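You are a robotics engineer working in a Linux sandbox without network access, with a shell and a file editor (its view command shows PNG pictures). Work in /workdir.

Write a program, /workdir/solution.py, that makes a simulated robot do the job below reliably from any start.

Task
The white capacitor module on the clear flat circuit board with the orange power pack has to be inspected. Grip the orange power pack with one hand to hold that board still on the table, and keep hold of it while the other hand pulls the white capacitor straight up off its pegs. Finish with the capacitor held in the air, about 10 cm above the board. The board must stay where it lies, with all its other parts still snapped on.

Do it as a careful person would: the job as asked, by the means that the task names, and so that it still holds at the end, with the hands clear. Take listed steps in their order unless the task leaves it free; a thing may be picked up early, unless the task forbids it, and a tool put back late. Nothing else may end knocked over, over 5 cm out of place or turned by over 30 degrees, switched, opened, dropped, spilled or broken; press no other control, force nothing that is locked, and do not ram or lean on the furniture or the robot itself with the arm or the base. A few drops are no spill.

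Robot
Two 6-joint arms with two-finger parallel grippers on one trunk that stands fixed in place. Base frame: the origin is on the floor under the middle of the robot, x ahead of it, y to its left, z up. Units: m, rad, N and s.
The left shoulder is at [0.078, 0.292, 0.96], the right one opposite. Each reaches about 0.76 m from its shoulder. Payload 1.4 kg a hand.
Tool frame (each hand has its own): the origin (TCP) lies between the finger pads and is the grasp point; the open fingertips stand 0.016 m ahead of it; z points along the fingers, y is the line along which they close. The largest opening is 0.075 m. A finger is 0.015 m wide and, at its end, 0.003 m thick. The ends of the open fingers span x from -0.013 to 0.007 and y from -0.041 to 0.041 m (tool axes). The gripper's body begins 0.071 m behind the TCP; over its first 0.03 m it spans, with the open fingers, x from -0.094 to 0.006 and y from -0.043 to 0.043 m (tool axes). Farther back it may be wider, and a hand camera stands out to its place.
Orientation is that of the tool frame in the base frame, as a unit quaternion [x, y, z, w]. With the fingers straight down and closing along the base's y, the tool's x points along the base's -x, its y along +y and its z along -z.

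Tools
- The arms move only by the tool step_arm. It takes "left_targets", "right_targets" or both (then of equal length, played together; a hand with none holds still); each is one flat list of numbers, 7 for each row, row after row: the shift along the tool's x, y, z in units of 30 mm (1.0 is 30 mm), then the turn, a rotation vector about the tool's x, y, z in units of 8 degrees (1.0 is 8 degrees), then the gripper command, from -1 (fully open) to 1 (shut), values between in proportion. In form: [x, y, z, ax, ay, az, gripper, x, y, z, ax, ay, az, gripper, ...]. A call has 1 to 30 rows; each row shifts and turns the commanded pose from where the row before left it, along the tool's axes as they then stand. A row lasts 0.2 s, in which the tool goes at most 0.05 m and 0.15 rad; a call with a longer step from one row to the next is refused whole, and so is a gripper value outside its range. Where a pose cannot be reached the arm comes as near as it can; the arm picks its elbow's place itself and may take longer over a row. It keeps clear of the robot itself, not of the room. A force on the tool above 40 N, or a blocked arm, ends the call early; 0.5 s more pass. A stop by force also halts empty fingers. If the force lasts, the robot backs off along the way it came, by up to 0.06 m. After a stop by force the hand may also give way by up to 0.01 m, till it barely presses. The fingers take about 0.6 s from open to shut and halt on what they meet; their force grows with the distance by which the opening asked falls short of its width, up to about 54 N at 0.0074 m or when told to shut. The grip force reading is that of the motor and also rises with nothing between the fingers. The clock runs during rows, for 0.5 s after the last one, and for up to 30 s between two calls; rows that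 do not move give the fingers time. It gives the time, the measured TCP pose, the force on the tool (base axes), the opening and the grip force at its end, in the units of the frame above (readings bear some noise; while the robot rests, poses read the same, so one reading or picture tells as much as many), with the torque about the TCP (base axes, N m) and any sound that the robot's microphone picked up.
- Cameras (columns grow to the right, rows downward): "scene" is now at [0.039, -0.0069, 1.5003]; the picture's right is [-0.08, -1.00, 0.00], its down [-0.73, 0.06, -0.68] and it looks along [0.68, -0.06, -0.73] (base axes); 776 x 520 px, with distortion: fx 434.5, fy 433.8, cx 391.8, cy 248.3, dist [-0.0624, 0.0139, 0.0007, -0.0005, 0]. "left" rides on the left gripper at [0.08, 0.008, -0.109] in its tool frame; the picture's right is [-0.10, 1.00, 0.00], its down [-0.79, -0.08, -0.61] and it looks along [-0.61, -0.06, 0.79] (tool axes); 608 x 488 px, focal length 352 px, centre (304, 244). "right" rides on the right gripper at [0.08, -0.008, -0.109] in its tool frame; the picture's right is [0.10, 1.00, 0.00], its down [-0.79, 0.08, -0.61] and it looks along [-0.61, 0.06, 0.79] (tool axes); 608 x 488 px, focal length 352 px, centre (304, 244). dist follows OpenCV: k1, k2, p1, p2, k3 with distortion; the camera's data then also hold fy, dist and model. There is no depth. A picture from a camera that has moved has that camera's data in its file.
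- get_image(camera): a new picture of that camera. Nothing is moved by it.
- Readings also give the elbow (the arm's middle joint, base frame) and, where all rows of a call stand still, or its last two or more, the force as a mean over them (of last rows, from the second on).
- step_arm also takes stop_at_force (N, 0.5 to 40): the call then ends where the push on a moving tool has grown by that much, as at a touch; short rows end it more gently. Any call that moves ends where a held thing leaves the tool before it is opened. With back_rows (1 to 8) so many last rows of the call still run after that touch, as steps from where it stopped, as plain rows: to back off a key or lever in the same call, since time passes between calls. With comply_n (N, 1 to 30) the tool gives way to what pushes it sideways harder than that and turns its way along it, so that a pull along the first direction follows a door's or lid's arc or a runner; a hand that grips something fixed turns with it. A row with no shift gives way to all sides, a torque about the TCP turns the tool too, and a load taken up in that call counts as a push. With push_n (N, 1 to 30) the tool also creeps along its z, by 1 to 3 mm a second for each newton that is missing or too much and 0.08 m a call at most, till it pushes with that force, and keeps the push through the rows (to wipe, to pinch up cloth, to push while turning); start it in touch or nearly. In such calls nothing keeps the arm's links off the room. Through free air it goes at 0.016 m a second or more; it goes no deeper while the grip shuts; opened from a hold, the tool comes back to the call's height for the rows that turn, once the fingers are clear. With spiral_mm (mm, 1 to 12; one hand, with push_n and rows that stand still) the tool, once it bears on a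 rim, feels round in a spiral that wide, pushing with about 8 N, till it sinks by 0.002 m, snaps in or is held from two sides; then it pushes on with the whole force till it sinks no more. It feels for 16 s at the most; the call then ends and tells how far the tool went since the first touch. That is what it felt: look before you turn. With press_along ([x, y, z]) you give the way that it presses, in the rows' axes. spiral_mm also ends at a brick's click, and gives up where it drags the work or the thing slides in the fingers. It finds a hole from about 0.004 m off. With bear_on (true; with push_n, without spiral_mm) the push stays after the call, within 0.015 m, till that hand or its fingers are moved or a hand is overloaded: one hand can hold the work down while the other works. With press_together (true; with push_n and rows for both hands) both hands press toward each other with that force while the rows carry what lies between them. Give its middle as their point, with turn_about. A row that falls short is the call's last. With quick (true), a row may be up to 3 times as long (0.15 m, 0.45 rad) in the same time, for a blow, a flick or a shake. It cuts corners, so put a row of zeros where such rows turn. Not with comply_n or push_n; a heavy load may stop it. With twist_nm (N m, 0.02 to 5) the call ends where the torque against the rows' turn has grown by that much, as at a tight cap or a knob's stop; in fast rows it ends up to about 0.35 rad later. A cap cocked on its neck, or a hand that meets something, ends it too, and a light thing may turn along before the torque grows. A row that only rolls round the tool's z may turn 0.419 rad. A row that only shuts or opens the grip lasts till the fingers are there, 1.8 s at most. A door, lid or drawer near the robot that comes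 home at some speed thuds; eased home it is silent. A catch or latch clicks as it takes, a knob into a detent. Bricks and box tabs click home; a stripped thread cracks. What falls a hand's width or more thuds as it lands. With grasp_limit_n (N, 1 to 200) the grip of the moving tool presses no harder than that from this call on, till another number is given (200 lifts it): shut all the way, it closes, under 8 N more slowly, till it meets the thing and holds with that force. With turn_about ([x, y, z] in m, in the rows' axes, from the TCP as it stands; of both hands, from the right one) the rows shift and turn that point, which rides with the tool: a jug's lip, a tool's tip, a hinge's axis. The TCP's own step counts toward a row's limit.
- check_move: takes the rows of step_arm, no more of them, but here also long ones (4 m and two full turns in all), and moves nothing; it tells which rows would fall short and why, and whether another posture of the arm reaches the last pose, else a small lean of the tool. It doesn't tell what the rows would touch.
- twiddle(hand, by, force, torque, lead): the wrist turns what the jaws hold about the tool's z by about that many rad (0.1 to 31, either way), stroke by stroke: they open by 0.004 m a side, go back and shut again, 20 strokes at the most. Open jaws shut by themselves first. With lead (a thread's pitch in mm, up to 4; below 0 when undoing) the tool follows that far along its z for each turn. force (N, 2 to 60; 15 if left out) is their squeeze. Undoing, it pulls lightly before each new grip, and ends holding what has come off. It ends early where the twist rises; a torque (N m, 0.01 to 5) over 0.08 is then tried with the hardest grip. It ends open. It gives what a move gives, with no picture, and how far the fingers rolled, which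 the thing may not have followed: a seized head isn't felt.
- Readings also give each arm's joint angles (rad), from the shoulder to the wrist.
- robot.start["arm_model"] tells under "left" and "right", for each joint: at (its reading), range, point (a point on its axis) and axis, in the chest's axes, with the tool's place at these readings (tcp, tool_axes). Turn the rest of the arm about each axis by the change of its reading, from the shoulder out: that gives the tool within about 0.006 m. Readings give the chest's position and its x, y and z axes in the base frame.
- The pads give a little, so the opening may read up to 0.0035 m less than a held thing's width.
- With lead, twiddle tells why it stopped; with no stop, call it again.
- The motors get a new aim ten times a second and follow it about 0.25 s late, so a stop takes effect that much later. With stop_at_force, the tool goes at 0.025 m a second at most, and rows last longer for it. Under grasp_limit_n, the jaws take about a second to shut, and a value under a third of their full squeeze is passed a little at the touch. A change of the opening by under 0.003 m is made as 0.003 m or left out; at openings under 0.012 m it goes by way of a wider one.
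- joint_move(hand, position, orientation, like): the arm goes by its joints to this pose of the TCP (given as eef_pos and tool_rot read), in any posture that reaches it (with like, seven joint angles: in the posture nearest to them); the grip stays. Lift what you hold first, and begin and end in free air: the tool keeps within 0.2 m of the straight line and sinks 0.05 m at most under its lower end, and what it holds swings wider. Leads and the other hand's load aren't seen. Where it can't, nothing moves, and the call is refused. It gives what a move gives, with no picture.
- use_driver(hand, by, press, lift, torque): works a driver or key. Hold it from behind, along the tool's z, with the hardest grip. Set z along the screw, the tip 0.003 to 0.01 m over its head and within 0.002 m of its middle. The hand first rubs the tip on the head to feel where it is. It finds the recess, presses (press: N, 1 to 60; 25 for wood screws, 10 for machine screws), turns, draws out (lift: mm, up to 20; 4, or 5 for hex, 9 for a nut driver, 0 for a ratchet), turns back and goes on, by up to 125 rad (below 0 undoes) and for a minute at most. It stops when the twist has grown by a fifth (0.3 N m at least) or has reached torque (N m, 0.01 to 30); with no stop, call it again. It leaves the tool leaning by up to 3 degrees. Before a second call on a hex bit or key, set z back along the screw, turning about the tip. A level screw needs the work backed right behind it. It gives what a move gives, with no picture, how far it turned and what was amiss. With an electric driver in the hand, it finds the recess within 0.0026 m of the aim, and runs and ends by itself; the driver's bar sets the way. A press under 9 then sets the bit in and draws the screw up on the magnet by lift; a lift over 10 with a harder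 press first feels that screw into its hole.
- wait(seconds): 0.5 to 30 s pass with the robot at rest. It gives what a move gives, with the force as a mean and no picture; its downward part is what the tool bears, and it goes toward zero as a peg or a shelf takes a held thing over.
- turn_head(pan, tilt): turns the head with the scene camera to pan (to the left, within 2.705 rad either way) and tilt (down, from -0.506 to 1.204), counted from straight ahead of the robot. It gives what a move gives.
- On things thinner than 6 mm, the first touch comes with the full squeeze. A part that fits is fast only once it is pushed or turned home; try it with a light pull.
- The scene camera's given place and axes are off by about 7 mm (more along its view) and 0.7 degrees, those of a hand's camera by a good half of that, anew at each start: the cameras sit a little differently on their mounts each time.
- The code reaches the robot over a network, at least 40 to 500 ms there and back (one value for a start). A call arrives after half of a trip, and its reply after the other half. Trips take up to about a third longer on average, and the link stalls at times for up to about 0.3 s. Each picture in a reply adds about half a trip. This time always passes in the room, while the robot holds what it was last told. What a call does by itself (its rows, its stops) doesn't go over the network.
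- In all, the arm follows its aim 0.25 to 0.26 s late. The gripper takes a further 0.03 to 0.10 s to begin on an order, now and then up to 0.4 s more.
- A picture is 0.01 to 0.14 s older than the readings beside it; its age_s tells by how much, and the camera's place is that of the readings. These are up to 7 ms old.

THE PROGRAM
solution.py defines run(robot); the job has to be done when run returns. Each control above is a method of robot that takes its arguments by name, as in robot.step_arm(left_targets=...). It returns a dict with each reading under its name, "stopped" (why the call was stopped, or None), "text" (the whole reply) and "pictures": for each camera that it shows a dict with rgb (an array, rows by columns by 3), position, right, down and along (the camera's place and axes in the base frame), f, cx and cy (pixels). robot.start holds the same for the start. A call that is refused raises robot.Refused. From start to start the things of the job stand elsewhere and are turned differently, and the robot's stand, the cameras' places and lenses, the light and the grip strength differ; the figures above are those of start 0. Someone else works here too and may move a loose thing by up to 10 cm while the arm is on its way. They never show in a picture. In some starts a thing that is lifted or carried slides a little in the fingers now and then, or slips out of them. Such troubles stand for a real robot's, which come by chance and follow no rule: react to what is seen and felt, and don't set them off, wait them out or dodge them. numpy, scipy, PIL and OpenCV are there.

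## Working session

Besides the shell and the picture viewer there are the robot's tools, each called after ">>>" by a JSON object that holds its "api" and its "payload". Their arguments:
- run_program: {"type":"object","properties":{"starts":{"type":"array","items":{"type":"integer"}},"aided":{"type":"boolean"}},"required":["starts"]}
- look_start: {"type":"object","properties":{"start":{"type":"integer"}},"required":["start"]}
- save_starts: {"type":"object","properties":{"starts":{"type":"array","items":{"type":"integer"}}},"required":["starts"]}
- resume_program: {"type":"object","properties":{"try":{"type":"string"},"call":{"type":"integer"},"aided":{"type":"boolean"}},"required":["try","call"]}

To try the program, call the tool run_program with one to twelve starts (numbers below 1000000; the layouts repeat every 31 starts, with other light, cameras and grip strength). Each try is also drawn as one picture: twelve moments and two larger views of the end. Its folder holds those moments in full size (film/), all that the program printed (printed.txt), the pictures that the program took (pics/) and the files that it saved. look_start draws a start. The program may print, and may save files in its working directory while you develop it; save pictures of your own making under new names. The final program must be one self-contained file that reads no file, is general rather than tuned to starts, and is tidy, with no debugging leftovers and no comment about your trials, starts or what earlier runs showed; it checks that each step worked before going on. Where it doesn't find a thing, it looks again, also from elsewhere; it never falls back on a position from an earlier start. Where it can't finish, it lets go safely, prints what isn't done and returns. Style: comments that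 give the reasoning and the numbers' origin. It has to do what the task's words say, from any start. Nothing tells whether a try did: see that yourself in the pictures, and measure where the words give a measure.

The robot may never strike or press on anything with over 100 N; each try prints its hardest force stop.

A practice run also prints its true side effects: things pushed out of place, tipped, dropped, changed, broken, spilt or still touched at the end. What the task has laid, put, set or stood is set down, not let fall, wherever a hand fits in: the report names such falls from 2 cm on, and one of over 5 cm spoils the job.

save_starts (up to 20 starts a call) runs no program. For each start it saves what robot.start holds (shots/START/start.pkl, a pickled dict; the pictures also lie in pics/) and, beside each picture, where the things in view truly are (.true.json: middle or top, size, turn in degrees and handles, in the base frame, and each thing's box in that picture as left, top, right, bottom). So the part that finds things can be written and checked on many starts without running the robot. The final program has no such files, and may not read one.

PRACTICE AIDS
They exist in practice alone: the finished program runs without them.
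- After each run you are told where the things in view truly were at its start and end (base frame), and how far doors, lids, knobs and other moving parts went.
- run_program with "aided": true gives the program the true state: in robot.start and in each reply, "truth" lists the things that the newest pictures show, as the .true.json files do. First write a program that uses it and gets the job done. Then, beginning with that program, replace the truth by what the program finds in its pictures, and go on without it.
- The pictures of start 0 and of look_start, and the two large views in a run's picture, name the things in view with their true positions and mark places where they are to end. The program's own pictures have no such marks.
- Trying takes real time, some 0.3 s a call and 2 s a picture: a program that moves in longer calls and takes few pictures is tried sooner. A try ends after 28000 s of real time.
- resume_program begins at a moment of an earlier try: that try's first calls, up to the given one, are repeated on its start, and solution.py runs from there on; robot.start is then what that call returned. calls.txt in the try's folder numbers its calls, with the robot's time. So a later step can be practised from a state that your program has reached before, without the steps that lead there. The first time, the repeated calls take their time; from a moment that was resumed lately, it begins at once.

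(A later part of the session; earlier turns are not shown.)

View /workdir/runs/072_start410/film.png

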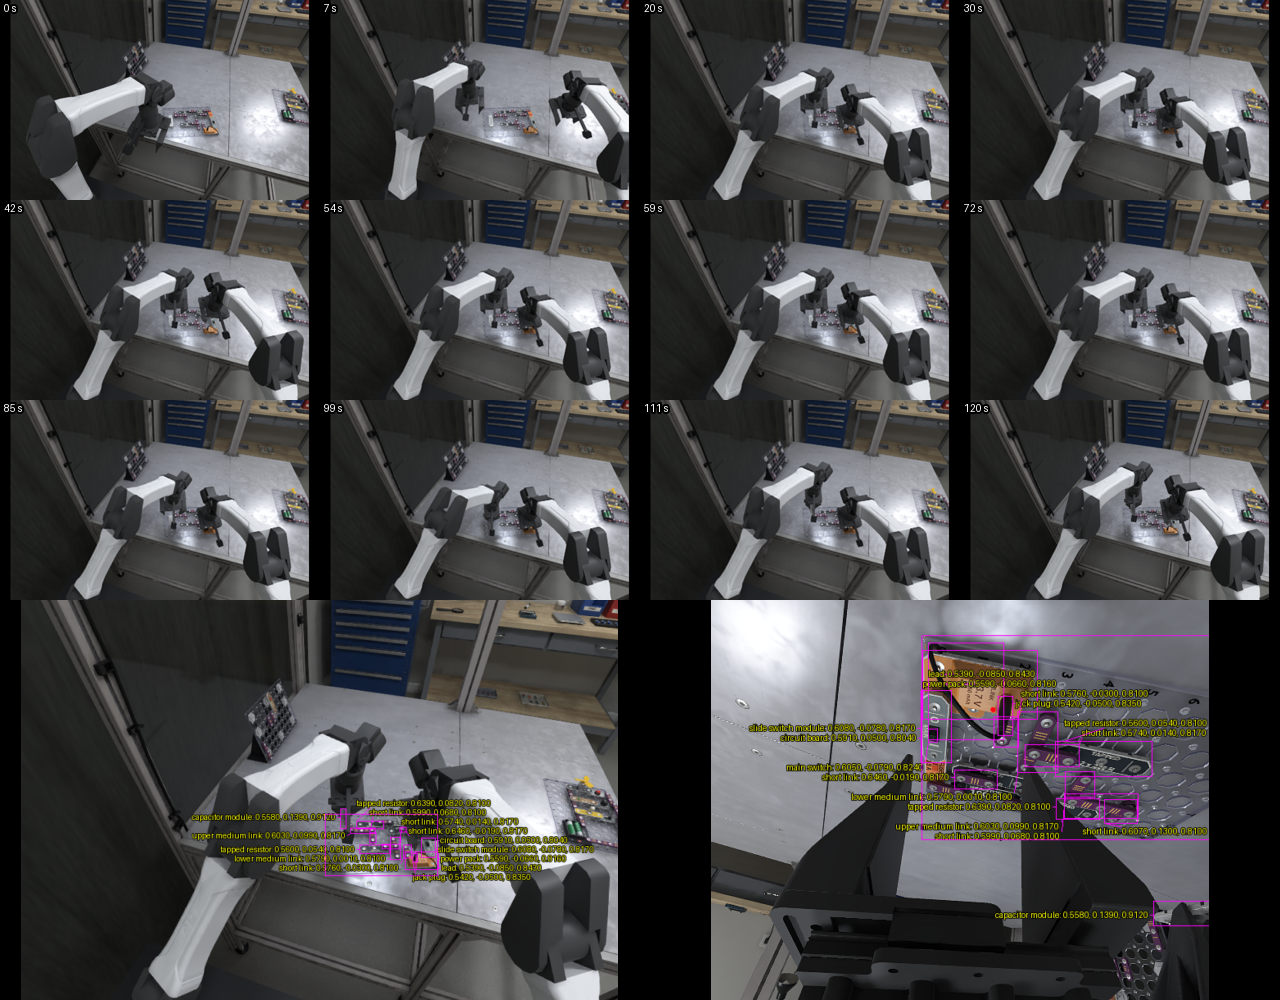

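>>> {"api": "run_program", "payload": {"starts": [412,413,414,415,416,417,418,419,420,421,423,425]}}

```text
start 412: the program ran to its end; ended at 78 s after 70 calls; force stops 0; side effects: none; picture: runs/073_start412/film.png
truly, at the start (base frame, m): power pack middle [0.508, -0.016, 0.816], turned 20.0 degrees; capacitor module middle [0.506, 0.192, 0.81], turned 20.0 degrees; tapped resistor middle [0.509, 0.104, 0.81], turned 20.0 degrees; short link middle [0.556, 0.18, 0.81], turned 20.0 degrees; upper medium link middle [0.552, 0.149, 0.817], turned 20.0 degrees; short link middle [0.548, 0.118, 0.81], turned 20.0 degrees; short link middle [0.523, 0.064, 0.817], turned 20.0 degrees; circuit board middle [0.54, 0.1, 0.804], turned 20.0 degrees; jack plug middle [0.491, 0.0, 0.835], turned 20.0 degrees; lower medium link middle [0.528, 0.051, 0.81], turned 20.0 degrees; tapped resistor middle [0.588, 0.132, 0.81], turned 20.0 degrees; short link middle [0.524, 0.02, 0.81], turned 20.0 degrees; lead middle [0.488, -0.035, 0.843]; short link middle [0.602, 0.093, 0.817], turned 20.0 degrees; tapped resistor middle [0.59, 0.044, 0.81], turned 20.0 degrees; short link middle [0.595, 0.031, 0.817], turned 20.0 degrees
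truly, at the end (base frame, m): power pack middle [0.509, -0.017, 0.816], turned 20.0 degrees; capacitor module middle [0.509, 0.191, 0.908], turned 21.0 degrees; lead middle [0.489, -0.036, 0.843]; jack plug middle [0.492, -0.001, 0.835], turned 20.0 degrees; main switch middle [0.555, -0.03, 0.824], slid to 0.0 (shut 0.0, open 0.006); short link middle [0.525, 0.019, 0.81], turned 20.0 degrees; upper medium link middle [0.552, 0.148, 0.817], turned 20.0 degrees; slide switch module middle [0.558, -0.029, 0.817], turned 20.0 degrees; short link middle [0.555, 0.179, 0.81], turned 20.0 degrees; lower medium link middle [0.529, 0.05, 0.81], turned 20.0 degrees; short link middle [0.524, 0.063, 0.817], turned 20.0 degrees; short link middle [0.549, 0.117, 0.81], turned 20.0 degrees; tapped resistor middle [0.509, 0.103, 0.81], turned 20.0 degrees; tapped resistor middle [0.588, 0.132, 0.81], turned 20.0 degrees; circuit board middle [0.54, 0.099, 0.804], turned 20.0 degrees; short link middle [0.596, 0.03, 0.817], turned 20.0 degrees
truly, parts that move: main switch slides from 0 (shut) to 6 (open) mm: 0 at the start, 0 to 0 on the way, 0 at the end
The capacitor is held 10 cm above the board.

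start 413: the program ran to its end; ended at 61 s after 70 calls; force stops 0; side effects: none; picture: runs/073_start413/film.png
truly, at the start (base frame, m): power pack middle [0.508, -0.066, 0.816], turned 20.0 degrees; capacitor module middle [0.506, 0.142, 0.81], turned 20.0 degrees; lead middle [0.488, -0.085, 0.843]; jack plug middle [0.491, -0.05, 0.835], turned 20.0 degrees; tapped resistor middle [0.509, 0.054, 0.81], turned 20.0 degrees; short link middle [0.523, 0.014, 0.817], turned 20.0 degrees; upper medium link middle [0.552, 0.099, 0.817], turned 20.0 degrees; short link middle [0.524, -0.03, 0.81], turned 20.0 degrees; main switch middle [0.554, -0.079, 0.824], slid to 0.0 (shut 0.0, open 0.006); short link middle [0.548, 0.068, 0.81], turned 20.0 degrees; short link middle [0.556, 0.13, 0.81], turned 20.0 degrees; circuit board middle [0.54, 0.05, 0.804], turned 20.0 degrees; slide switch module middle [0.557, -0.078, 0.817], turned 20.0 degrees; lower medium link middle [0.528, 0.001, 0.81], turned 20.0 degrees; tapped resistor middle [0.588, 0.082, 0.81], turned 20.0 degrees; short link middle [0.602, 0.043, 0.817], turned 20.0 degrees
truly, at the end (base frame, m): power pack middle [0.508, -0.065, 0.816], turned 20.0 degrees; capacitor module middle [0.509, 0.141, 0.911], turned 20.0 degrees; lead middle [0.488, -0.084, 0.843]; jack plug middle [0.491, -0.049, 0.835], turned 20.0 degrees; main switch middle [0.554, -0.078, 0.824], slid to 0.0 (shut 0.0, open 0.006); short link middle [0.525, -0.029, 0.81], turned 20.0 degrees; slide switch module middle [0.557, -0.077, 0.817], turned 20.0 degrees; lower medium link middle [0.528, 0.002, 0.81], turned 20.0 degrees; upper medium link middle [0.552, 0.1, 0.817], turned 20.0 degrees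; short link middle [0.523, 0.015, 0.817], turned 20.0 degrees; short link middle [0.556, 0.131, 0.81], turned 20.0 degrees; short link middle [0.549, 0.069, 0.81], turned 20.0 degrees; tapped resistor middle [0.509, 0.055, 0.81], turned 20.0 degrees; short link middle [0.595, -0.018, 0.817], turned 20.0 degrees; tapped resistor middle [0.588, 0.083, 0.81], turned 20.0 degrees; circuit board middle [0.54, 0.051, 0.804], turned 20.0 degrees
truly, parts that move: main switch slides from 0 (shut) to 6 (open) mm: 0 at the start, 0 to 0 on the way, 0 at the end
The capacitor is held 10 cm above the board.

start 414: the program ran to its end; ended at 77 s after 72 calls; force stops 0; side effects: none; picture: runs/073_start414/film.png
truly, at the start (base frame, m): power pack middle [0.508, -0.016, 0.816], turned 20.0 degrees; capacitor module middle [0.506, 0.192, 0.81], turned 20.0 degrees; tapped resistor middle [0.509, 0.104, 0.81], turned 20.0 degrees; jack plug middle [0.491, 0.0, 0.835], turned 20.0 degrees; short link middle [0.523, 0.064, 0.817], turned 20.0 degrees; upper medium link middle [0.552, 0.149, 0.817], turned 20.0 degrees; short link middle [0.548, 0.118, 0.81], turned 20.0 degrees; circuit board middle [0.54, 0.1, 0.804], turned 20.0 degrees; lead middle [0.488, -0.035, 0.843]; lower medium link middle [0.528, 0.051, 0.81], turned 20.0 degrees; short link middle [0.556, 0.18, 0.81], turned 20.0 degrees; short link middle [0.524, 0.02, 0.81], turned 20.0 degrees; tapped resistor middle [0.588, 0.132, 0.81], turned 20.0 degrees; short link middle [0.602, 0.093, 0.817], turned 20.0 degrees; main switch middle [0.554, -0.029, 0.824], slid to 0.0 (shut 0.0, open 0.006); tapped resistor middle [0.59, 0.044, 0.81], turned 20.0 degrees
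truly, at the end (base frame, m): power pack middle [0.51, -0.016, 0.816], turned 20.0 degrees; capacitor module middle [0.508, 0.19, 0.911], turned 20.0 degrees; lead middle [0.489, -0.035, 0.843]; jack plug middle [0.492, 0.0, 0.835], turned 20.0 degrees; main switch middle [0.555, -0.029, 0.824], slid to 0.0 (shut 0.0, open 0.006); short link middle [0.525, 0.02, 0.81], turned 20.0 degrees; slide switch module middle [0.558, -0.028, 0.817], turned 20.0 degrees; upper medium link middle [0.553, 0.149, 0.817], turned 20.0 degrees; short link middle [0.556, 0.18, 0.81], turned 20.0 degrees; lower medium link middle [0.529, 0.051, 0.81], turned 20.0 degrees; short link middle [0.524, 0.064, 0.817], turned 20.0 degrees; short link middle [0.549, 0.118, 0.81], turned 20.0 degrees; tapped resistor middle [0.51, 0.104, 0.81], turned 20.0 degrees; tapped resistor middle [0.588, 0.133, 0.81], turned 20.0 degrees; short link middle [0.596, 0.031, 0.817], turned 20.0 degrees; circuit board middle [0.541, 0.1, 0.804], turned 20.0 degrees
truly, parts that move: main switch slides from 0 (shut) to 6 (open) mm: 0 at the start, 0 to 0 on the way, 0 at the end
The capacitor is held 10 cm above the board.

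start 415: the program ran to its end; ended at 69 s after 75 calls; force stops 0; side effects: none; picture: runs/073_start415/film.png
truly, at the start (base frame, m): power pack middle [0.508, -0.116, 0.816], turned 20.0 degrees; capacitor module middle [0.506, 0.092, 0.81], turned 20.0 degrees; tapped resistor middle [0.509, 0.004, 0.81], turned 20.0 degrees; upper medium link middle [0.552, 0.049, 0.817], turned 20.0 degrees; short link middle [0.556, 0.08, 0.81], turned 20.0 degrees; short link middle [0.548, 0.018, 0.81], turned 20.0 degrees; short link middle [0.523, -0.036, 0.817], turned 20.0 degrees; circuit board middle [0.54, 0.0, 0.804], turned 20.0 degrees; jack plug middle [0.491, -0.1, 0.835], turned 20.0 degrees; lower medium link middle [0.528, -0.049, 0.81], turned 20.0 degrees; tapped resistor middle [0.588, 0.032, 0.81], turned 20.0 degrees; short link middle [0.524, -0.08, 0.81], turned 20.0 degrees; lead middle [0.488, -0.135, 0.843]; short link middle [0.602, -0.007, 0.817], turned 20.0 degrees; tapped resistor middle [0.59, -0.056, 0.81], turned 20.0 degrees; short link middle [0.595, -0.069, 0.817], turned 20.0 degrees
truly, at the end (base frame, m): power pack middle [0.509, -0.116, 0.816], turned 20.0 degrees; capacitor module middle [0.505, 0.093, 0.91], turned 20.0 degrees; lead middle [0.488, -0.135, 0.843]; jack plug middle [0.491, -0.099, 0.835], turned 20.0 degrees; short link middle [0.525, -0.08, 0.81], turned 20.0 degrees; main switch middle [0.554, -0.128, 0.824], slid to 0.0 (shut 0.0, open 0.006); slide switch module middle [0.557, -0.127, 0.817], turned 20.0 degrees; upper medium link middle [0.553, 0.05, 0.817], turned 20.0 degrees; short link middle [0.556, 0.081, 0.81], turned 20.0 degrees; short link middle [0.524,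 -0.035, 0.817], turned 20.0 degrees; lower medium link middle [0.529, -0.048, 0.81], turned 20.0 degrees; short link middle [0.549, 0.018, 0.81], turned 20.0 degrees; tapped resistor middle [0.51, 0.004, 0.81], turned 20.0 degrees; short link middle [0.596, -0.069, 0.817], turned 20.0 degrees; tapped resistor middle [0.588, 0.033, 0.81], turned 20.0 degrees; circuit board middle [0.541, 0.001, 0.804], turned 20.0 degrees
truly, parts that move: main switch slides from 0 (shut) to 6 (open) mm: 0 at the start, 0 to 0 on the way, 0 at the end
The capacitor is held 10 cm above the board.

start 416: the program ran to its end; ended at 65 s after 70 calls; force stops 0; side effects: none; picture: runs/073_start416/film.png
truly, at the start (base frame, m): power pack middle [0.508, -0.116, 0.816], turned 20.0 degrees; capacitor module middle [0.506, 0.092, 0.81], turned 20.0 degrees; lead middle [0.488, -0.135, 0.843]; jack plug middle [0.491, -0.1, 0.835], turned 20.0 degrees; short link middle [0.524, -0.08, 0.81], turned 20.0 degrees; main switch middle [0.554, -0.129, 0.824], slid to 0.0 (shut 0.0, open 0.006); short link middle [0.523, -0.036, 0.817], turned 20.0 degrees; lower medium link middle [0.528, -0.049, 0.81], turned 20.0 degrees; slide switch module middle [0.557, -0.128, 0.817], turned 20.0 degrees; tapped resistor middle [0.509, 0.004, 0.81], turned 20.0 degrees; short link middle [0.556, 0.08, 0.81], turned 20.0 degrees; upper medium link middle [0.552, 0.049, 0.817], turned 20.0 degrees; short link middle [0.548, 0.018, 0.81], turned 20.0 degrees; circuit board middle [0.54, 0.0, 0.804], turned 20.0 degrees; short link middle [0.595, -0.069, 0.817], turned 20.0 degrees; tapped resistor middle [0.59, -0.056, 0.81], turned 20.0 degrees
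truly, at the end (base frame, m): power pack middle [0.509, -0.116, 0.816], turned 20.0 degrees; capacitor module middle [0.509, 0.092, 0.912], turned 20.0 degrees; lead middle [0.488, -0.135, 0.843]; jack plug middle [0.491, -0.1, 0.835], turned 20.0 degrees; short link middle [0.525, -0.08, 0.81], turned 20.0 degrees; main switch middle [0.554, -0.129, 0.824], slid to 0.0 (shut 0.0, open 0.006); slide switch module middle [0.557, -0.128, 0.817], turned 20.0 degrees; upper medium link middle [0.552, 0.049, 0.817], turned 20.0 degrees; short link middle [0.556, 0.081, 0.81], turned 20.0 degrees; lower medium link middle [0.528, -0.049, 0.81], turned 20.0 degrees; short link middle [0.524, -0.036, 0.817], turned 20.0 degrees; short link middle [0.549, 0.018, 0.81], turned 20.0 degrees; tapped resistor middle [0.509, 0.004, 0.81], turned 20.0 degrees; tapped resistor middle [0.588, 0.033, 0.81], turned 20.0 degrees; short link middle [0.595, -0.069, 0.817], turned 20.0 degrees; circuit board middle [0.54, 0.0, 0.804], turned 20.0 degrees
truly, parts that move: main switch slides from 0 (shut) to 6 (open) mm: 0 at the start, 0 to 0 on the way, 0 at the end
The capacitor is held 10 cm above the board.

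start 417: the program ran to its end; ended at 72 s after 70 calls; force stops 0; side effects: none; picture: runs/073_start417/film.png
truly, at the start (base frame, m): power pack middle [0.508, -0.116, 0.816], turned 20.0 degrees; capacitor module middle [0.506, 0.092, 0.81], turned 20.0 degrees; lead middle [0.488, -0.135, 0.843]; jack plug middle [0.491, -0.1, 0.835], turned 20.0 degrees; short link middle [0.524, -0.08, 0.81], turned 20.0 degrees; tapped resistor middle [0.509, 0.004, 0.81], turned 20.0 degrees; main switch middle [0.554, -0.129, 0.824], slid to 0.0 (shut 0.0, open 0.006); short link middle [0.523, -0.036, 0.817], turned 20.0 degrees; upper medium link middle [0.552, 0.049, 0.817], turned 20.0 degrees; short link middle [0.556, 0.08, 0.81], turned 20.0 degrees; lower medium link middle [0.528, -0.049, 0.81], turned 20.0 degrees; slide switch module middle [0.557, -0.128, 0.817], turned 20.0 degrees; short link middle [0.548, 0.018, 0.81], turned 20.0 degrees; circuit board middle [0.54, 0.0, 0.804], turned 20.0 degrees; tapped resistor middle [0.588, 0.032, 0.81], turned 20.0 degrees; short link middle [0.595, -0.069, 0.817], turned 20.0 degrees
truly, at the end (base frame, m): power pack middle [0.509, -0.116, 0.816], turned 20.0 degrees; capacitor module middle [0.506, 0.092, 0.911], turned 20.0 degrees; lead middle [0.488, -0.135, 0.843]; jack plug middle [0.491, -0.1, 0.835], turned 20.0 degrees; main switch middle [0.554, -0.129, 0.824], slid to 0.0 (shut 0.0, open 0.006); short link middle [0.525, -0.08, 0.81], turned 20.0 degrees; slide switch module middle [0.557, -0.128, 0.817], turned 20.0 degrees; upper medium link middle [0.552, 0.049, 0.817], turned 20.0 degrees; short link middle [0.556, 0.08, 0.81], turned 20.0 degrees; lower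 medium link middle [0.529, -0.049, 0.81], turned 20.0 degrees; short link middle [0.524, -0.036, 0.817], turned 20.0 degrees; short link middle [0.549, 0.018, 0.81], turned 20.0 degrees; tapped resistor middle [0.509, 0.004, 0.81], turned 20.0 degrees; short link middle [0.596, -0.069, 0.817], turned 20.0 degrees; tapped resistor middle [0.588, 0.033, 0.81], turned 20.0 degrees; circuit board middle [0.54, 0.0, 0.804], turned 20.0 degrees
truly, parts that move: main switch slides from 0 (shut) to 6 (open) mm: 0 at the start, 0 to 0 on the way, 0 at the end
The capacitor is held 10 cm above the board.

start 418: the program ran to its end; ended at 84 s after 84 calls; force stops 0; side effects: none; picture: runs/073_start418/film.png
truly, at the start (base frame, m): power pack middle [0.508, -0.116, 0.816], turned 20.0 degrees; capacitor module middle [0.506, 0.092, 0.81], turned 20.0 degrees; tapped resistor middle [0.509, 0.004, 0.81], turned 20.0 degrees; jack plug middle [0.491, -0.1, 0.835], turned 20.0 degrees; short link middle [0.523, -0.036, 0.817], turned 20.0 degrees; upper medium link middle [0.552, 0.049, 0.817], turned 20.0 degrees; short link middle [0.556, 0.08, 0.81], turned 20.0 degrees; short link middle [0.548, 0.018, 0.81], turned 20.0 degrees; circuit board middle [0.54, 0.0, 0.804], turned 20.0 degrees; lead middle [0.488, -0.135, 0.843]; lower medium link middle [0.528, -0.049, 0.81], turned 20.0 degrees; short link middle [0.524, -0.08, 0.81], turned 20.0 degrees; tapped resistor middle [0.588, 0.032, 0.81], turned 20.0 degrees; short link middle [0.602, -0.007, 0.817], turned 20.0 degrees; main switch middle [0.554, -0.129, 0.824], slid to 0.0 (shut 0.0, open 0.006); tapped resistor middle [0.59, -0.056, 0.81], turned 20.0 degrees
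truly, at the end (base frame, m): power pack middle [0.509, -0.116, 0.816], turned 20.0 degrees; capacitor module middle [0.505, 0.089, 0.91], turned 20.0 degrees; lead middle [0.488, -0.135, 0.843]; jack plug middle [0.491, -0.1, 0.835], turned 20.0 degrees; main switch middle [0.555, -0.129, 0.824], slid to 0.0 (shut 0.0, open 0.006); short link middle [0.525, -0.08, 0.81], turned 20.0 degrees; slide switch module middle [0.557, -0.128, 0.817], turned 20.0 degrees; upper medium link middle [0.553, 0.049, 0.817], turned 20.0 degrees; short link middle [0.556, 0.08, 0.81], turned 20.0 degrees; lower medium link middle [0.529, -0.049, 0.81], turned 20.0 degrees; short link middle [0.524, -0.036, 0.817], turned 20.0 degrees; short link middle [0.549, 0.018, 0.81], turned 20.0 degrees; tapped resistor middle [0.509, 0.004, 0.81], turned 20.0 degrees; tapped resistor middle [0.588, 0.032, 0.81], turned 20.0 degrees; circuit board middle [0.541, 0.0, 0.804], turned 20.0 degrees; short link middle [0.596, -0.069, 0.817], turned 20.0 degrees
truly, parts that move: main switch slides from 0 (shut) to 6 (open) mm: 0 at the start, 0 to 0 on the way, 0 at the end
The capacitor is held 10 cm above the board.

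start 419: the program ran to its end; ended at 74 s after 73 calls; force stops 0; side effects: none; picture: runs/073_start419/film.png
truly, at the start (base frame, m): power pack middle [0.508, -0.066, 0.816], turned 20.0 degrees; capacitor module middle [0.506, 0.142, 0.81], turned 20.0 degrees; tapped resistor middle [0.509, 0.054, 0.81], turned 20.0 degrees; upper medium link middle [0.552, 0.099, 0.817], turned 20.0 degrees; short link middle [0.523, 0.014, 0.817], turned 20.0 degrees; short link middle [0.556, 0.13, 0.81], turned 20.0 degrees; jack plug middle [0.491, -0.05, 0.835], turned 20.0 degrees; short link middle [0.548, 0.068, 0.81], turned 20.0 degrees; circuit board middle [0.54, 0.05, 0.804], turned 20.0 degrees; lower medium link middle [0.528, 0.001, 0.81], turned 20.0 degrees; lead middle [0.488, -0.085, 0.843]; short link middle [0.524, -0.03, 0.81], turned 20.0 degrees; tapped resistor middle [0.588, 0.082, 0.81], turned 20.0 degrees; short link middle [0.602, 0.043, 0.817], turned 20.0 degrees; tapped resistor middle [0.59, -0.006, 0.81], turned 20.0 degrees; short link middle [0.595, -0.019, 0.817], turned 20.0 degrees
truly, at the end (base frame, m): power pack middle [0.509, -0.067, 0.816], turned 20.0 degrees; capacitor module middle [0.508, 0.142, 0.912], turned 20.0 degrees; lead middle [0.488, -0.086, 0.843]; jack plug middle [0.491, -0.05, 0.835], turned 20.0 degrees; main switch middle [0.555, -0.079, 0.824], slid to 0.0 (shut 0.0, open 0.006); short link middle [0.525, -0.03, 0.81], turned 20.0 degrees; slide switch module middle [0.557, -0.078, 0.817], turned 20.0 degrees; upper medium link middle [0.552, 0.099, 0.817], turned 20.0 degrees; lower medium link middle [0.528, 0.001, 0.81], turned 20.0 degrees; short link middle [0.524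, 0.014, 0.817], turned 20.0 degrees; short link middle [0.556, 0.13, 0.81], turned 20.0 degrees; short link middle [0.549, 0.068, 0.81], turned 20.0 degrees; tapped resistor middle [0.509, 0.053, 0.81], turned 20.0 degrees; short link middle [0.596, -0.02, 0.817], turned 20.0 degrees; tapped resistor middle [0.588, 0.082, 0.81], turned 20.0 degrees; tapped resistor middle [0.591, -0.006, 0.81], turned 20.0 degrees
truly, parts that move: main switch slides from 0 (shut) to 6 (open) mm: 0 at the start, 0 to 0 on the way, 0 at the end
The capacitor is held 10 cm above the board.

start 420: the program ran to its end; ended at 68 s after 79 calls; force stops 0; side effects: none; picture: runs/073_start420/film.png
truly, at the start (base frame, m): power pack middle [0.508, -0.066, 0.816], turned 20.0 degrees; capacitor module middle [0.506, 0.142, 0.81], turned 20.0 degrees; tapped resistor middle [0.509, 0.054, 0.81], turned 20.0 degrees; jack plug middle [0.491, -0.05, 0.835], turned 20.0 degrees; short link middle [0.523, 0.014, 0.817], turned 20.0 degrees; upper medium link middle [0.552, 0.099, 0.817], turned 20.0 degrees; short link middle [0.556, 0.13, 0.81], turned 20.0 degrees; short link middle [0.548, 0.068, 0.81], turned 20.0 degrees; circuit board middle [0.54, 0.05, 0.804], turned 20.0 degrees; lower medium link middle [0.528, 0.001, 0.81], turned 20.0 degrees; lead middle [0.488, -0.085, 0.843]; short link middle [0.524, -0.03, 0.81], turned 20.0 degrees; tapped resistor middle [0.588, 0.082, 0.81], turned 20.0 degrees; short link middle [0.602, 0.043, 0.817], turned 20.0 degrees; tapped resistor middle [0.59, -0.006, 0.81], turned 20.0 degrees; short link middle [0.595, -0.019, 0.817], turned 20.0 degrees
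truly, at the end (base frame, m): power pack middle [0.508, -0.065, 0.816], turned 20.0 degrees; capacitor module middle [0.508, 0.143, 0.912], turned 20.0 degrees; lead middle [0.488, -0.084, 0.843]; jack plug middle [0.491, -0.048, 0.835], turned 20.0 degrees; main switch middle [0.554, -0.078, 0.824], slid to 0.0 (shut 0.0, open 0.006); short link middle [0.525, -0.029, 0.81], turned 20.0 degrees; slide switch module middle [0.557, -0.077, 0.817], turned 20.0 degrees; upper medium link middle [0.552, 0.1, 0.817], turned 20.0 degrees; lower medium link middle [0.528, 0.002, 0.81], turned 20.0 degrees; short link middle [0.523, 0.015, 0.817], turned 20.0 degrees; short link middle [0.556, 0.131, 0.81], turned 20.0 degrees; short link middle [0.549, 0.069, 0.81], turned 20.0 degrees; tapped resistor middle [0.509, 0.055, 0.81], turned 20.0 degrees; short link middle [0.595, -0.018, 0.817], turned 20.0 degrees; tapped resistor middle [0.588, 0.083, 0.81], turned 20.0 degrees; tapped resistor middle [0.59, -0.005, 0.81], turned 20.0 degrees
truly, parts that move: main switch slides from 0 (shut) to 6 (open) mm: 0 at the start, 0 to 0 on the way, 0 at the end
The capacitor is held 10 cm above the board.

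start 421: the program ran to its end; ended at 95 s after 76 calls; force stops 0; side effects: none; picture: runs/073_start421/film.png
truly, at the start (base frame, m): power pack middle [0.508, -0.066, 0.816], turned 20.0 degrees; capacitor module middle [0.506, 0.142, 0.81], turned 20.0 degrees; tapped resistor middle [0.509, 0.054, 0.81], turned 20.0 degrees; short link middle [0.556, 0.13, 0.81], turned 20.0 degrees; upper medium link middle [0.552, 0.099, 0.817], turned 20.0 degrees; short link middle [0.548, 0.068, 0.81], turned 20.0 degrees; circuit board middle [0.54, 0.05, 0.804], turned 20.0 degrees; short link middle [0.523, 0.014, 0.817], turned 20.0 degrees; tapped resistor middle [0.588, 0.082, 0.81], turned 20.0 degrees; lower medium link middle [0.528, 0.001, 0.81], turned 20.0 degrees; jack plug middle [0.491, -0.05, 0.835], turned 20.0 degrees; short link middle [0.524, -0.03, 0.81], turned 20.0 degrees; short link middle [0.602, 0.043, 0.817], turned 20.0 degrees; lead middle [0.488, -0.085, 0.843]; tapped resistor middle [0.59, -0.006, 0.81], turned 20.0 degrees; short link middle [0.595, -0.019, 0.817], turned 20.0 degrees
truly, at the end (base frame, m): power pack middle [0.509, -0.066, 0.816], turned 20.0 degrees; capacitor module middle [0.508, 0.141, 0.91], turned 20.0 degrees; lead middle [0.488, -0.084, 0.843]; jack plug middle [0.491, -0.049, 0.835], turned 20.0 degrees; main switch middle [0.555, -0.078, 0.824], slid to 0.0 (shut 0.0, open 0.006); short link middle [0.525, -0.029, 0.81], turned 20.0 degrees; slide switch module middle [0.558, -0.077, 0.817], turned 20.0 degrees; upper medium link middle [0.553, 0.1, 0.817], turned 20.0 degrees; short link middle [0.557, 0.131, 0.81], turned 20.0 degrees; lower medium link middle [0.529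, 0.002, 0.81], turned 20.0 degrees; short link middle [0.524, 0.015, 0.817], turned 20.0 degrees; short link middle [0.549, 0.069, 0.81], turned 20.0 degrees; tapped resistor middle [0.51, 0.054, 0.81], turned 20.0 degrees; tapped resistor middle [0.589, 0.083, 0.81], turned 20.0 degrees; short link middle [0.596, -0.019, 0.817], turned 20.0 degrees; circuit board middle [0.541, 0.051, 0.804], turned 20.0 degrees
truly, parts that move: main switch slides from 0 (shut) to 6 (open) mm: 0 at the start, 0 to 0 on the way, 0 at the end
The capacitor is held 10 cm above the board.

start 423: the program ran to its end; ended at 79 s after 75 calls; force stops 0; side effects: none; picture: runs/073_start423/film.png
truly, at the start (base frame, m): power pack middle [0.558, -0.016, 0.816], turned 20.0 degrees; capacitor module middle [0.556, 0.192, 0.81], turned 20.0 degrees; lead middle [0.538, -0.035, 0.843]; jack plug middle [0.541, 0.0, 0.835], turned 20.0 degrees; short link middle [0.574, 0.02, 0.81], turned 20.0 degrees; main switch middle [0.604, -0.029, 0.824], slid to 0.0 (shut 0.0, open 0.006); slide switch module middle [0.607, -0.028, 0.817], turned 20.0 degrees; short link middle [0.573, 0.064, 0.817], turned 20.0 degrees; lower medium link middle [0.578, 0.051, 0.81], turned 20.0 degrees; tapped resistor middle [0.559, 0.104, 0.81], turned 20.0 degrees; circuit board middle [0.59, 0.1, 0.804], turned 20.0 degrees; short link middle [0.645, 0.031, 0.817], turned 20.0 degrees; tapped resistor middle [0.64, 0.044, 0.81], turned 20.0 degrees; fuse module middle [0.659, -0.009, 0.81], turned 20.0 degrees; short link middle [0.598, 0.118, 0.81], turned 20.0 degrees; upper medium link middle [0.602, 0.149, 0.817], turned 20.0 degrees
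truly, at the end (base frame, m): power pack middle [0.56, -0.013, 0.816], turned 20.0 degrees; capacitor module middle [0.561, 0.191, 0.913], turned 20.0 degrees; lead middle [0.54, -0.032, 0.843]; jack plug middle [0.543, 0.003, 0.835], turned 20.0 degrees; main switch middle [0.606, -0.026, 0.824], slid to 0.0 (shut 0.0, open 0.006); short link middle [0.577, 0.023, 0.81], turned 20.0 degrees; slide switch module middle [0.609, -0.025, 0.817], turned 20.0 degrees; upper medium link middle [0.604, 0.152, 0.817], turned 20.0 degrees; lower medium link middle [0.58, 0.054, 0.81], turned 20.0 degrees; short link middle [0.608, 0.183, 0.81], turned 20.0 degrees; short link middle [0.575, 0.067, 0.817], turned 20.0 degrees; short link middle [0.601, 0.121, 0.81], turned 20.0 degrees; tapped resistor middle [0.561, 0.106, 0.81], turned 20.0 degrees; short link middle [0.647, 0.033, 0.817], turned 20.0 degrees; tapped resistor middle [0.64, 0.135, 0.81], turned 20.0 degrees; circuit board middle [0.592, 0.103, 0.804], turned 20.0 degrees
truly, parts that move: main switch slides from 0 (shut) to 6 (open) mm: 0 at the start, 0 to 0 on the way, 0 at the end
The capacitor is held 10 cm above the board.

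start 425: the program ran to its end; ended at 77 s after 74 calls; force stops 0; side effects: none; picture: runs/073_start425/film.png
truly, at the start (base frame, m): power pack middle [0.558, -0.066, 0.816], turned 20.0 degrees; capacitor module middle [0.556, 0.142, 0.81], turned 20.0 degrees; lead middle [0.538, -0.085, 0.843]; jack plug middle [0.541, -0.05, 0.835], turned 20.0 degrees; short link middle [0.574, -0.03, 0.81], turned 20.0 degrees; short link middle [0.573, 0.014, 0.817], turned 20.0 degrees; main switch middle [0.604, -0.079, 0.824], slid to 0.0 (shut 0.0, open 0.006); lower medium link middle [0.578, 0.001, 0.81], turned 20.0 degrees; slide switch module middle [0.607, -0.078, 0.817], turned 20.0 degrees; tapped resistor middle [0.559, 0.054, 0.81], turned 20.0 degrees; circuit board middle [0.59, 0.05, 0.804], turned 20.0 degrees; short link middle [0.598, 0.068, 0.81], turned 20.0 degrees; upper medium link middle [0.602, 0.099, 0.817], turned 20.0 degrees; short link middle [0.645, -0.019, 0.817], turned 20.0 degrees; short link middle [0.606, 0.13, 0.81], turned 20.0 degrees; tapped resistor middle [0.64, -0.006, 0.81], turned 20.0 degrees
truly, at the end (base frame, m): power pack middle [0.559, -0.066, 0.816], turned 20.0 degrees; capacitor module middle [0.558, 0.142, 0.912], turned 20.0 degrees; lead middle [0.539, -0.085, 0.843]; jack plug middle [0.542, -0.05, 0.835], turned 20.0 degrees; main switch middle [0.605, -0.079, 0.824], slid to 0.0 (shut 0.0, open 0.006); short link middle [0.575, -0.03, 0.81], turned 20.0 degrees; slide switch module middle [0.608, -0.078, 0.817], turned 20.0 degrees; upper medium link middle [0.603, 0.099, 0.817], turned 20.0 degrees; short link middle [0.606, 0.131, 0.81], turned 20.0 degrees; lower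 medium link middle [0.579, 0.001, 0.81], turned 20.0 degrees; short link middle [0.574, 0.014, 0.817], turned 20.0 degrees; short link middle [0.599, 0.068, 0.81], turned 20.0 degrees; tapped resistor middle [0.56, 0.054, 0.81], turned 20.0 degrees; tapped resistor middle [0.639, 0.083, 0.81], turned 20.0 degrees; short link middle [0.646, -0.019, 0.817], turned 20.0 degrees; circuit board middle [0.591, 0.05, 0.804], turned 20.0 degrees
truly, parts that move: main switch slides from 0 (shut) to 6 (open) mm: 0 at the start, 0 to 0 on the way, 0 at the end
The capacitor is held 10 cm above the board.
```

View /workdir/runs/073_start423/film.png

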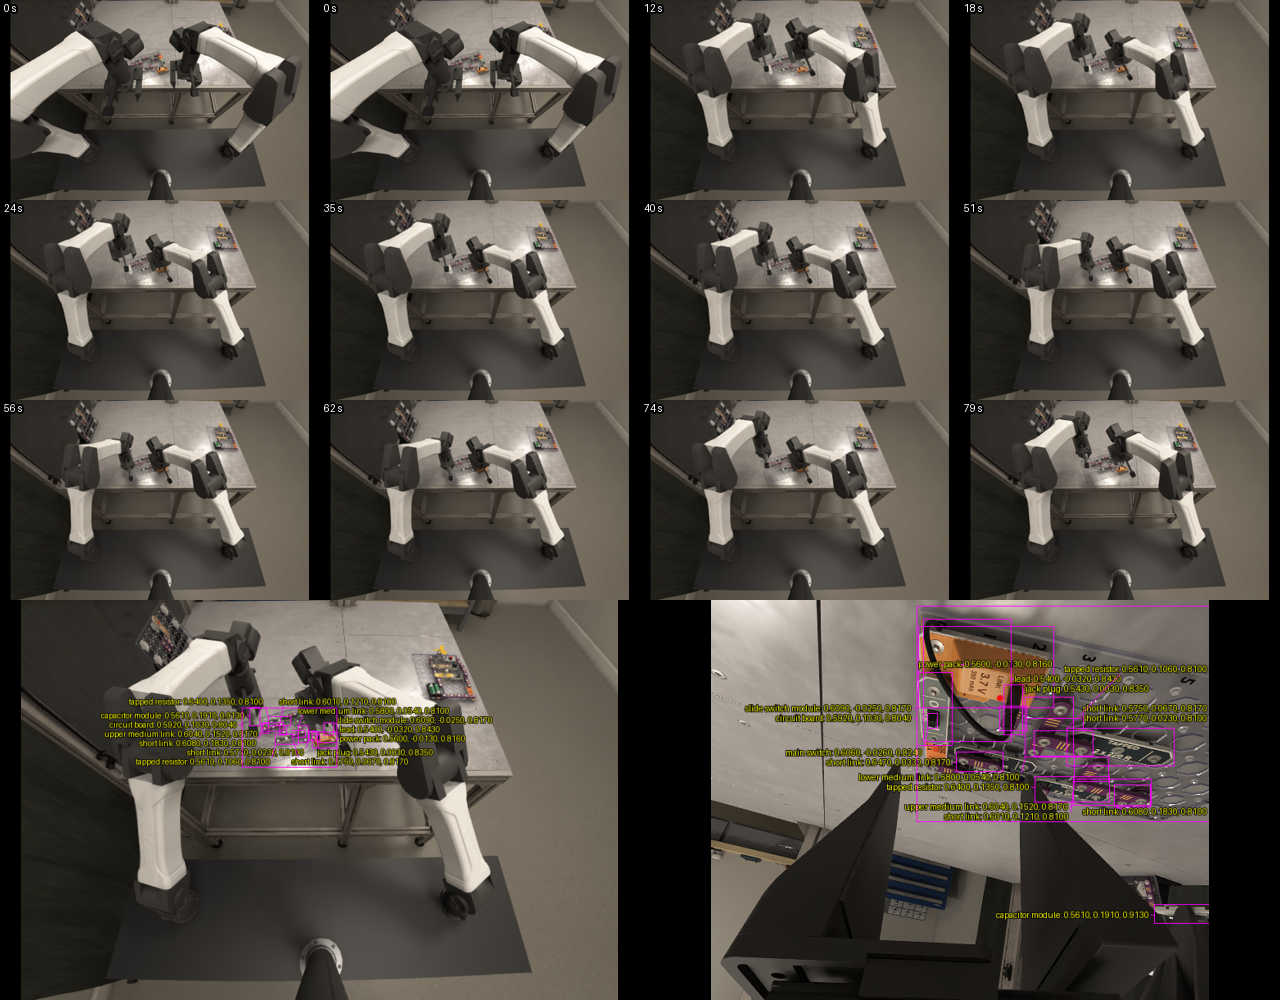

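```bash
cd /workdir && cmp solution.py runs/073_start425/solution.py && echo same && grep -nE "truth|open\(['\"]|imwrite|imread|pickle|\.save|np\.load|TODO|debug|start [0-9]|trial|run [0-9]" solution.py; grep -n "print(" solution.py; awk 'length>100' solution.py | wc -l; cat runs/07[23]_*/printed.txt | sort | uniq -c; sed -n 718,745p solution.py
```

```text
same
1040:        print(f"Not done: the capacitor is not held up for inspection, because {reason}.")
1044:            print(f"The hands could not be taken clear: {trouble}.")
1047:            print(f"Not done: {fault}.")
1048:        print("The capacitor is held 10 cm above the board.")
0
     24 The capacitor is held 10 cm above the board.
        if found is None:
            return False
        R, t = found
        self.view = (camera, R, t)
        tool = R.T @ self.camera_axes.T                     # the tool's axes and place on the board
        tcp = -R.T @ t - tool @ self.camera_place
        # The board lies level, so whatever tilt it seems to have is the arm's error.
        self.yaw = heading(read @ tool.T)
        self.origin = p - yawed(self.yaw) @ tcp
        self.sag = yawed(self.yaw) @ tool @ read.T
        return True


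# ---------------------------------------------------------------------------------------------
# The job

# The pack is taken by the end walls of its housing, half way up, and far enough towards +u for
# the leaning fingers to pass behind its lead.
PACK = np.array([-0.075, -0.087, 0.017])
PACK_FLOOR = 0.0135                 # any lower, and a finger catches the switch module beside it
# These walls slope unequally (24 and 13 degrees), so a level grip would lever the pack off its
# snaps. With the +v finger the lower, the squeeze bears that end down instead.
PACK_ROLL = 8
PACK_OPENING = 0.064                # housing 0.055 long; any wider and a finger meets its stud
PACK_GAP = (0.045, 0.058)           # what the housing reads between the fingers, from top to foot
DEEP_GAP = 0.048                    # any less, and the higher finger has only the top edge

# The capacitor is taken across its middle, between its two snaps, with the tips on the board.
```

```bash
cd /workdir && for d in runs/07[23]_*; do echo -n "$(basename $d) "; ls $d/pics | grep png | sed -E 's/^[0-9]+_//; s/\.png//' | cut -c1 | tr -d '\n'; echo; done
```

```text
072_start400 lrssrlrlrrlllllll
072_start401 lrssrlrlrrlllllll
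072_start402 lrssrlrlrrlllllll
072_start403 lrssrlrrlrrlllllll
072_start404 lrssrlrrlrrlllllll
072_start405 lrssrlrlrrlllllll
072_start406 lrssrlrrlrrlllllll
072_start407 lrssrlrrlrrlllllll
072_start408 lrssrlrlrrlllllll
072_start409 lrssrlrlrrlllllll
072_start410 lrssrlrrlrrrlrrrlrrlllllll
072_start411 lrssrlrlrrlllllll
073_start412 lrssrlrlrrlllllll
073_start413 lrssrlrlrrlllllll
073_start414 lrssrlrlrrlllllll
073_start415 lrssrlrrlrrlllllll
073_start416 lrssrlrlrrlllllll
073_start417 lrssrlrlrrlllllll
073_start418 lrssrlrlrrlllllll
073_start419 lrssrlrrlrrlllllll
073_start420 lrssrlrrlrrlllllll
073_start421 lrssrlrlrrlllllll
073_start423 lrssrlrrlrrlllllll
073_start425 lrssrlrlrrlllllll
```

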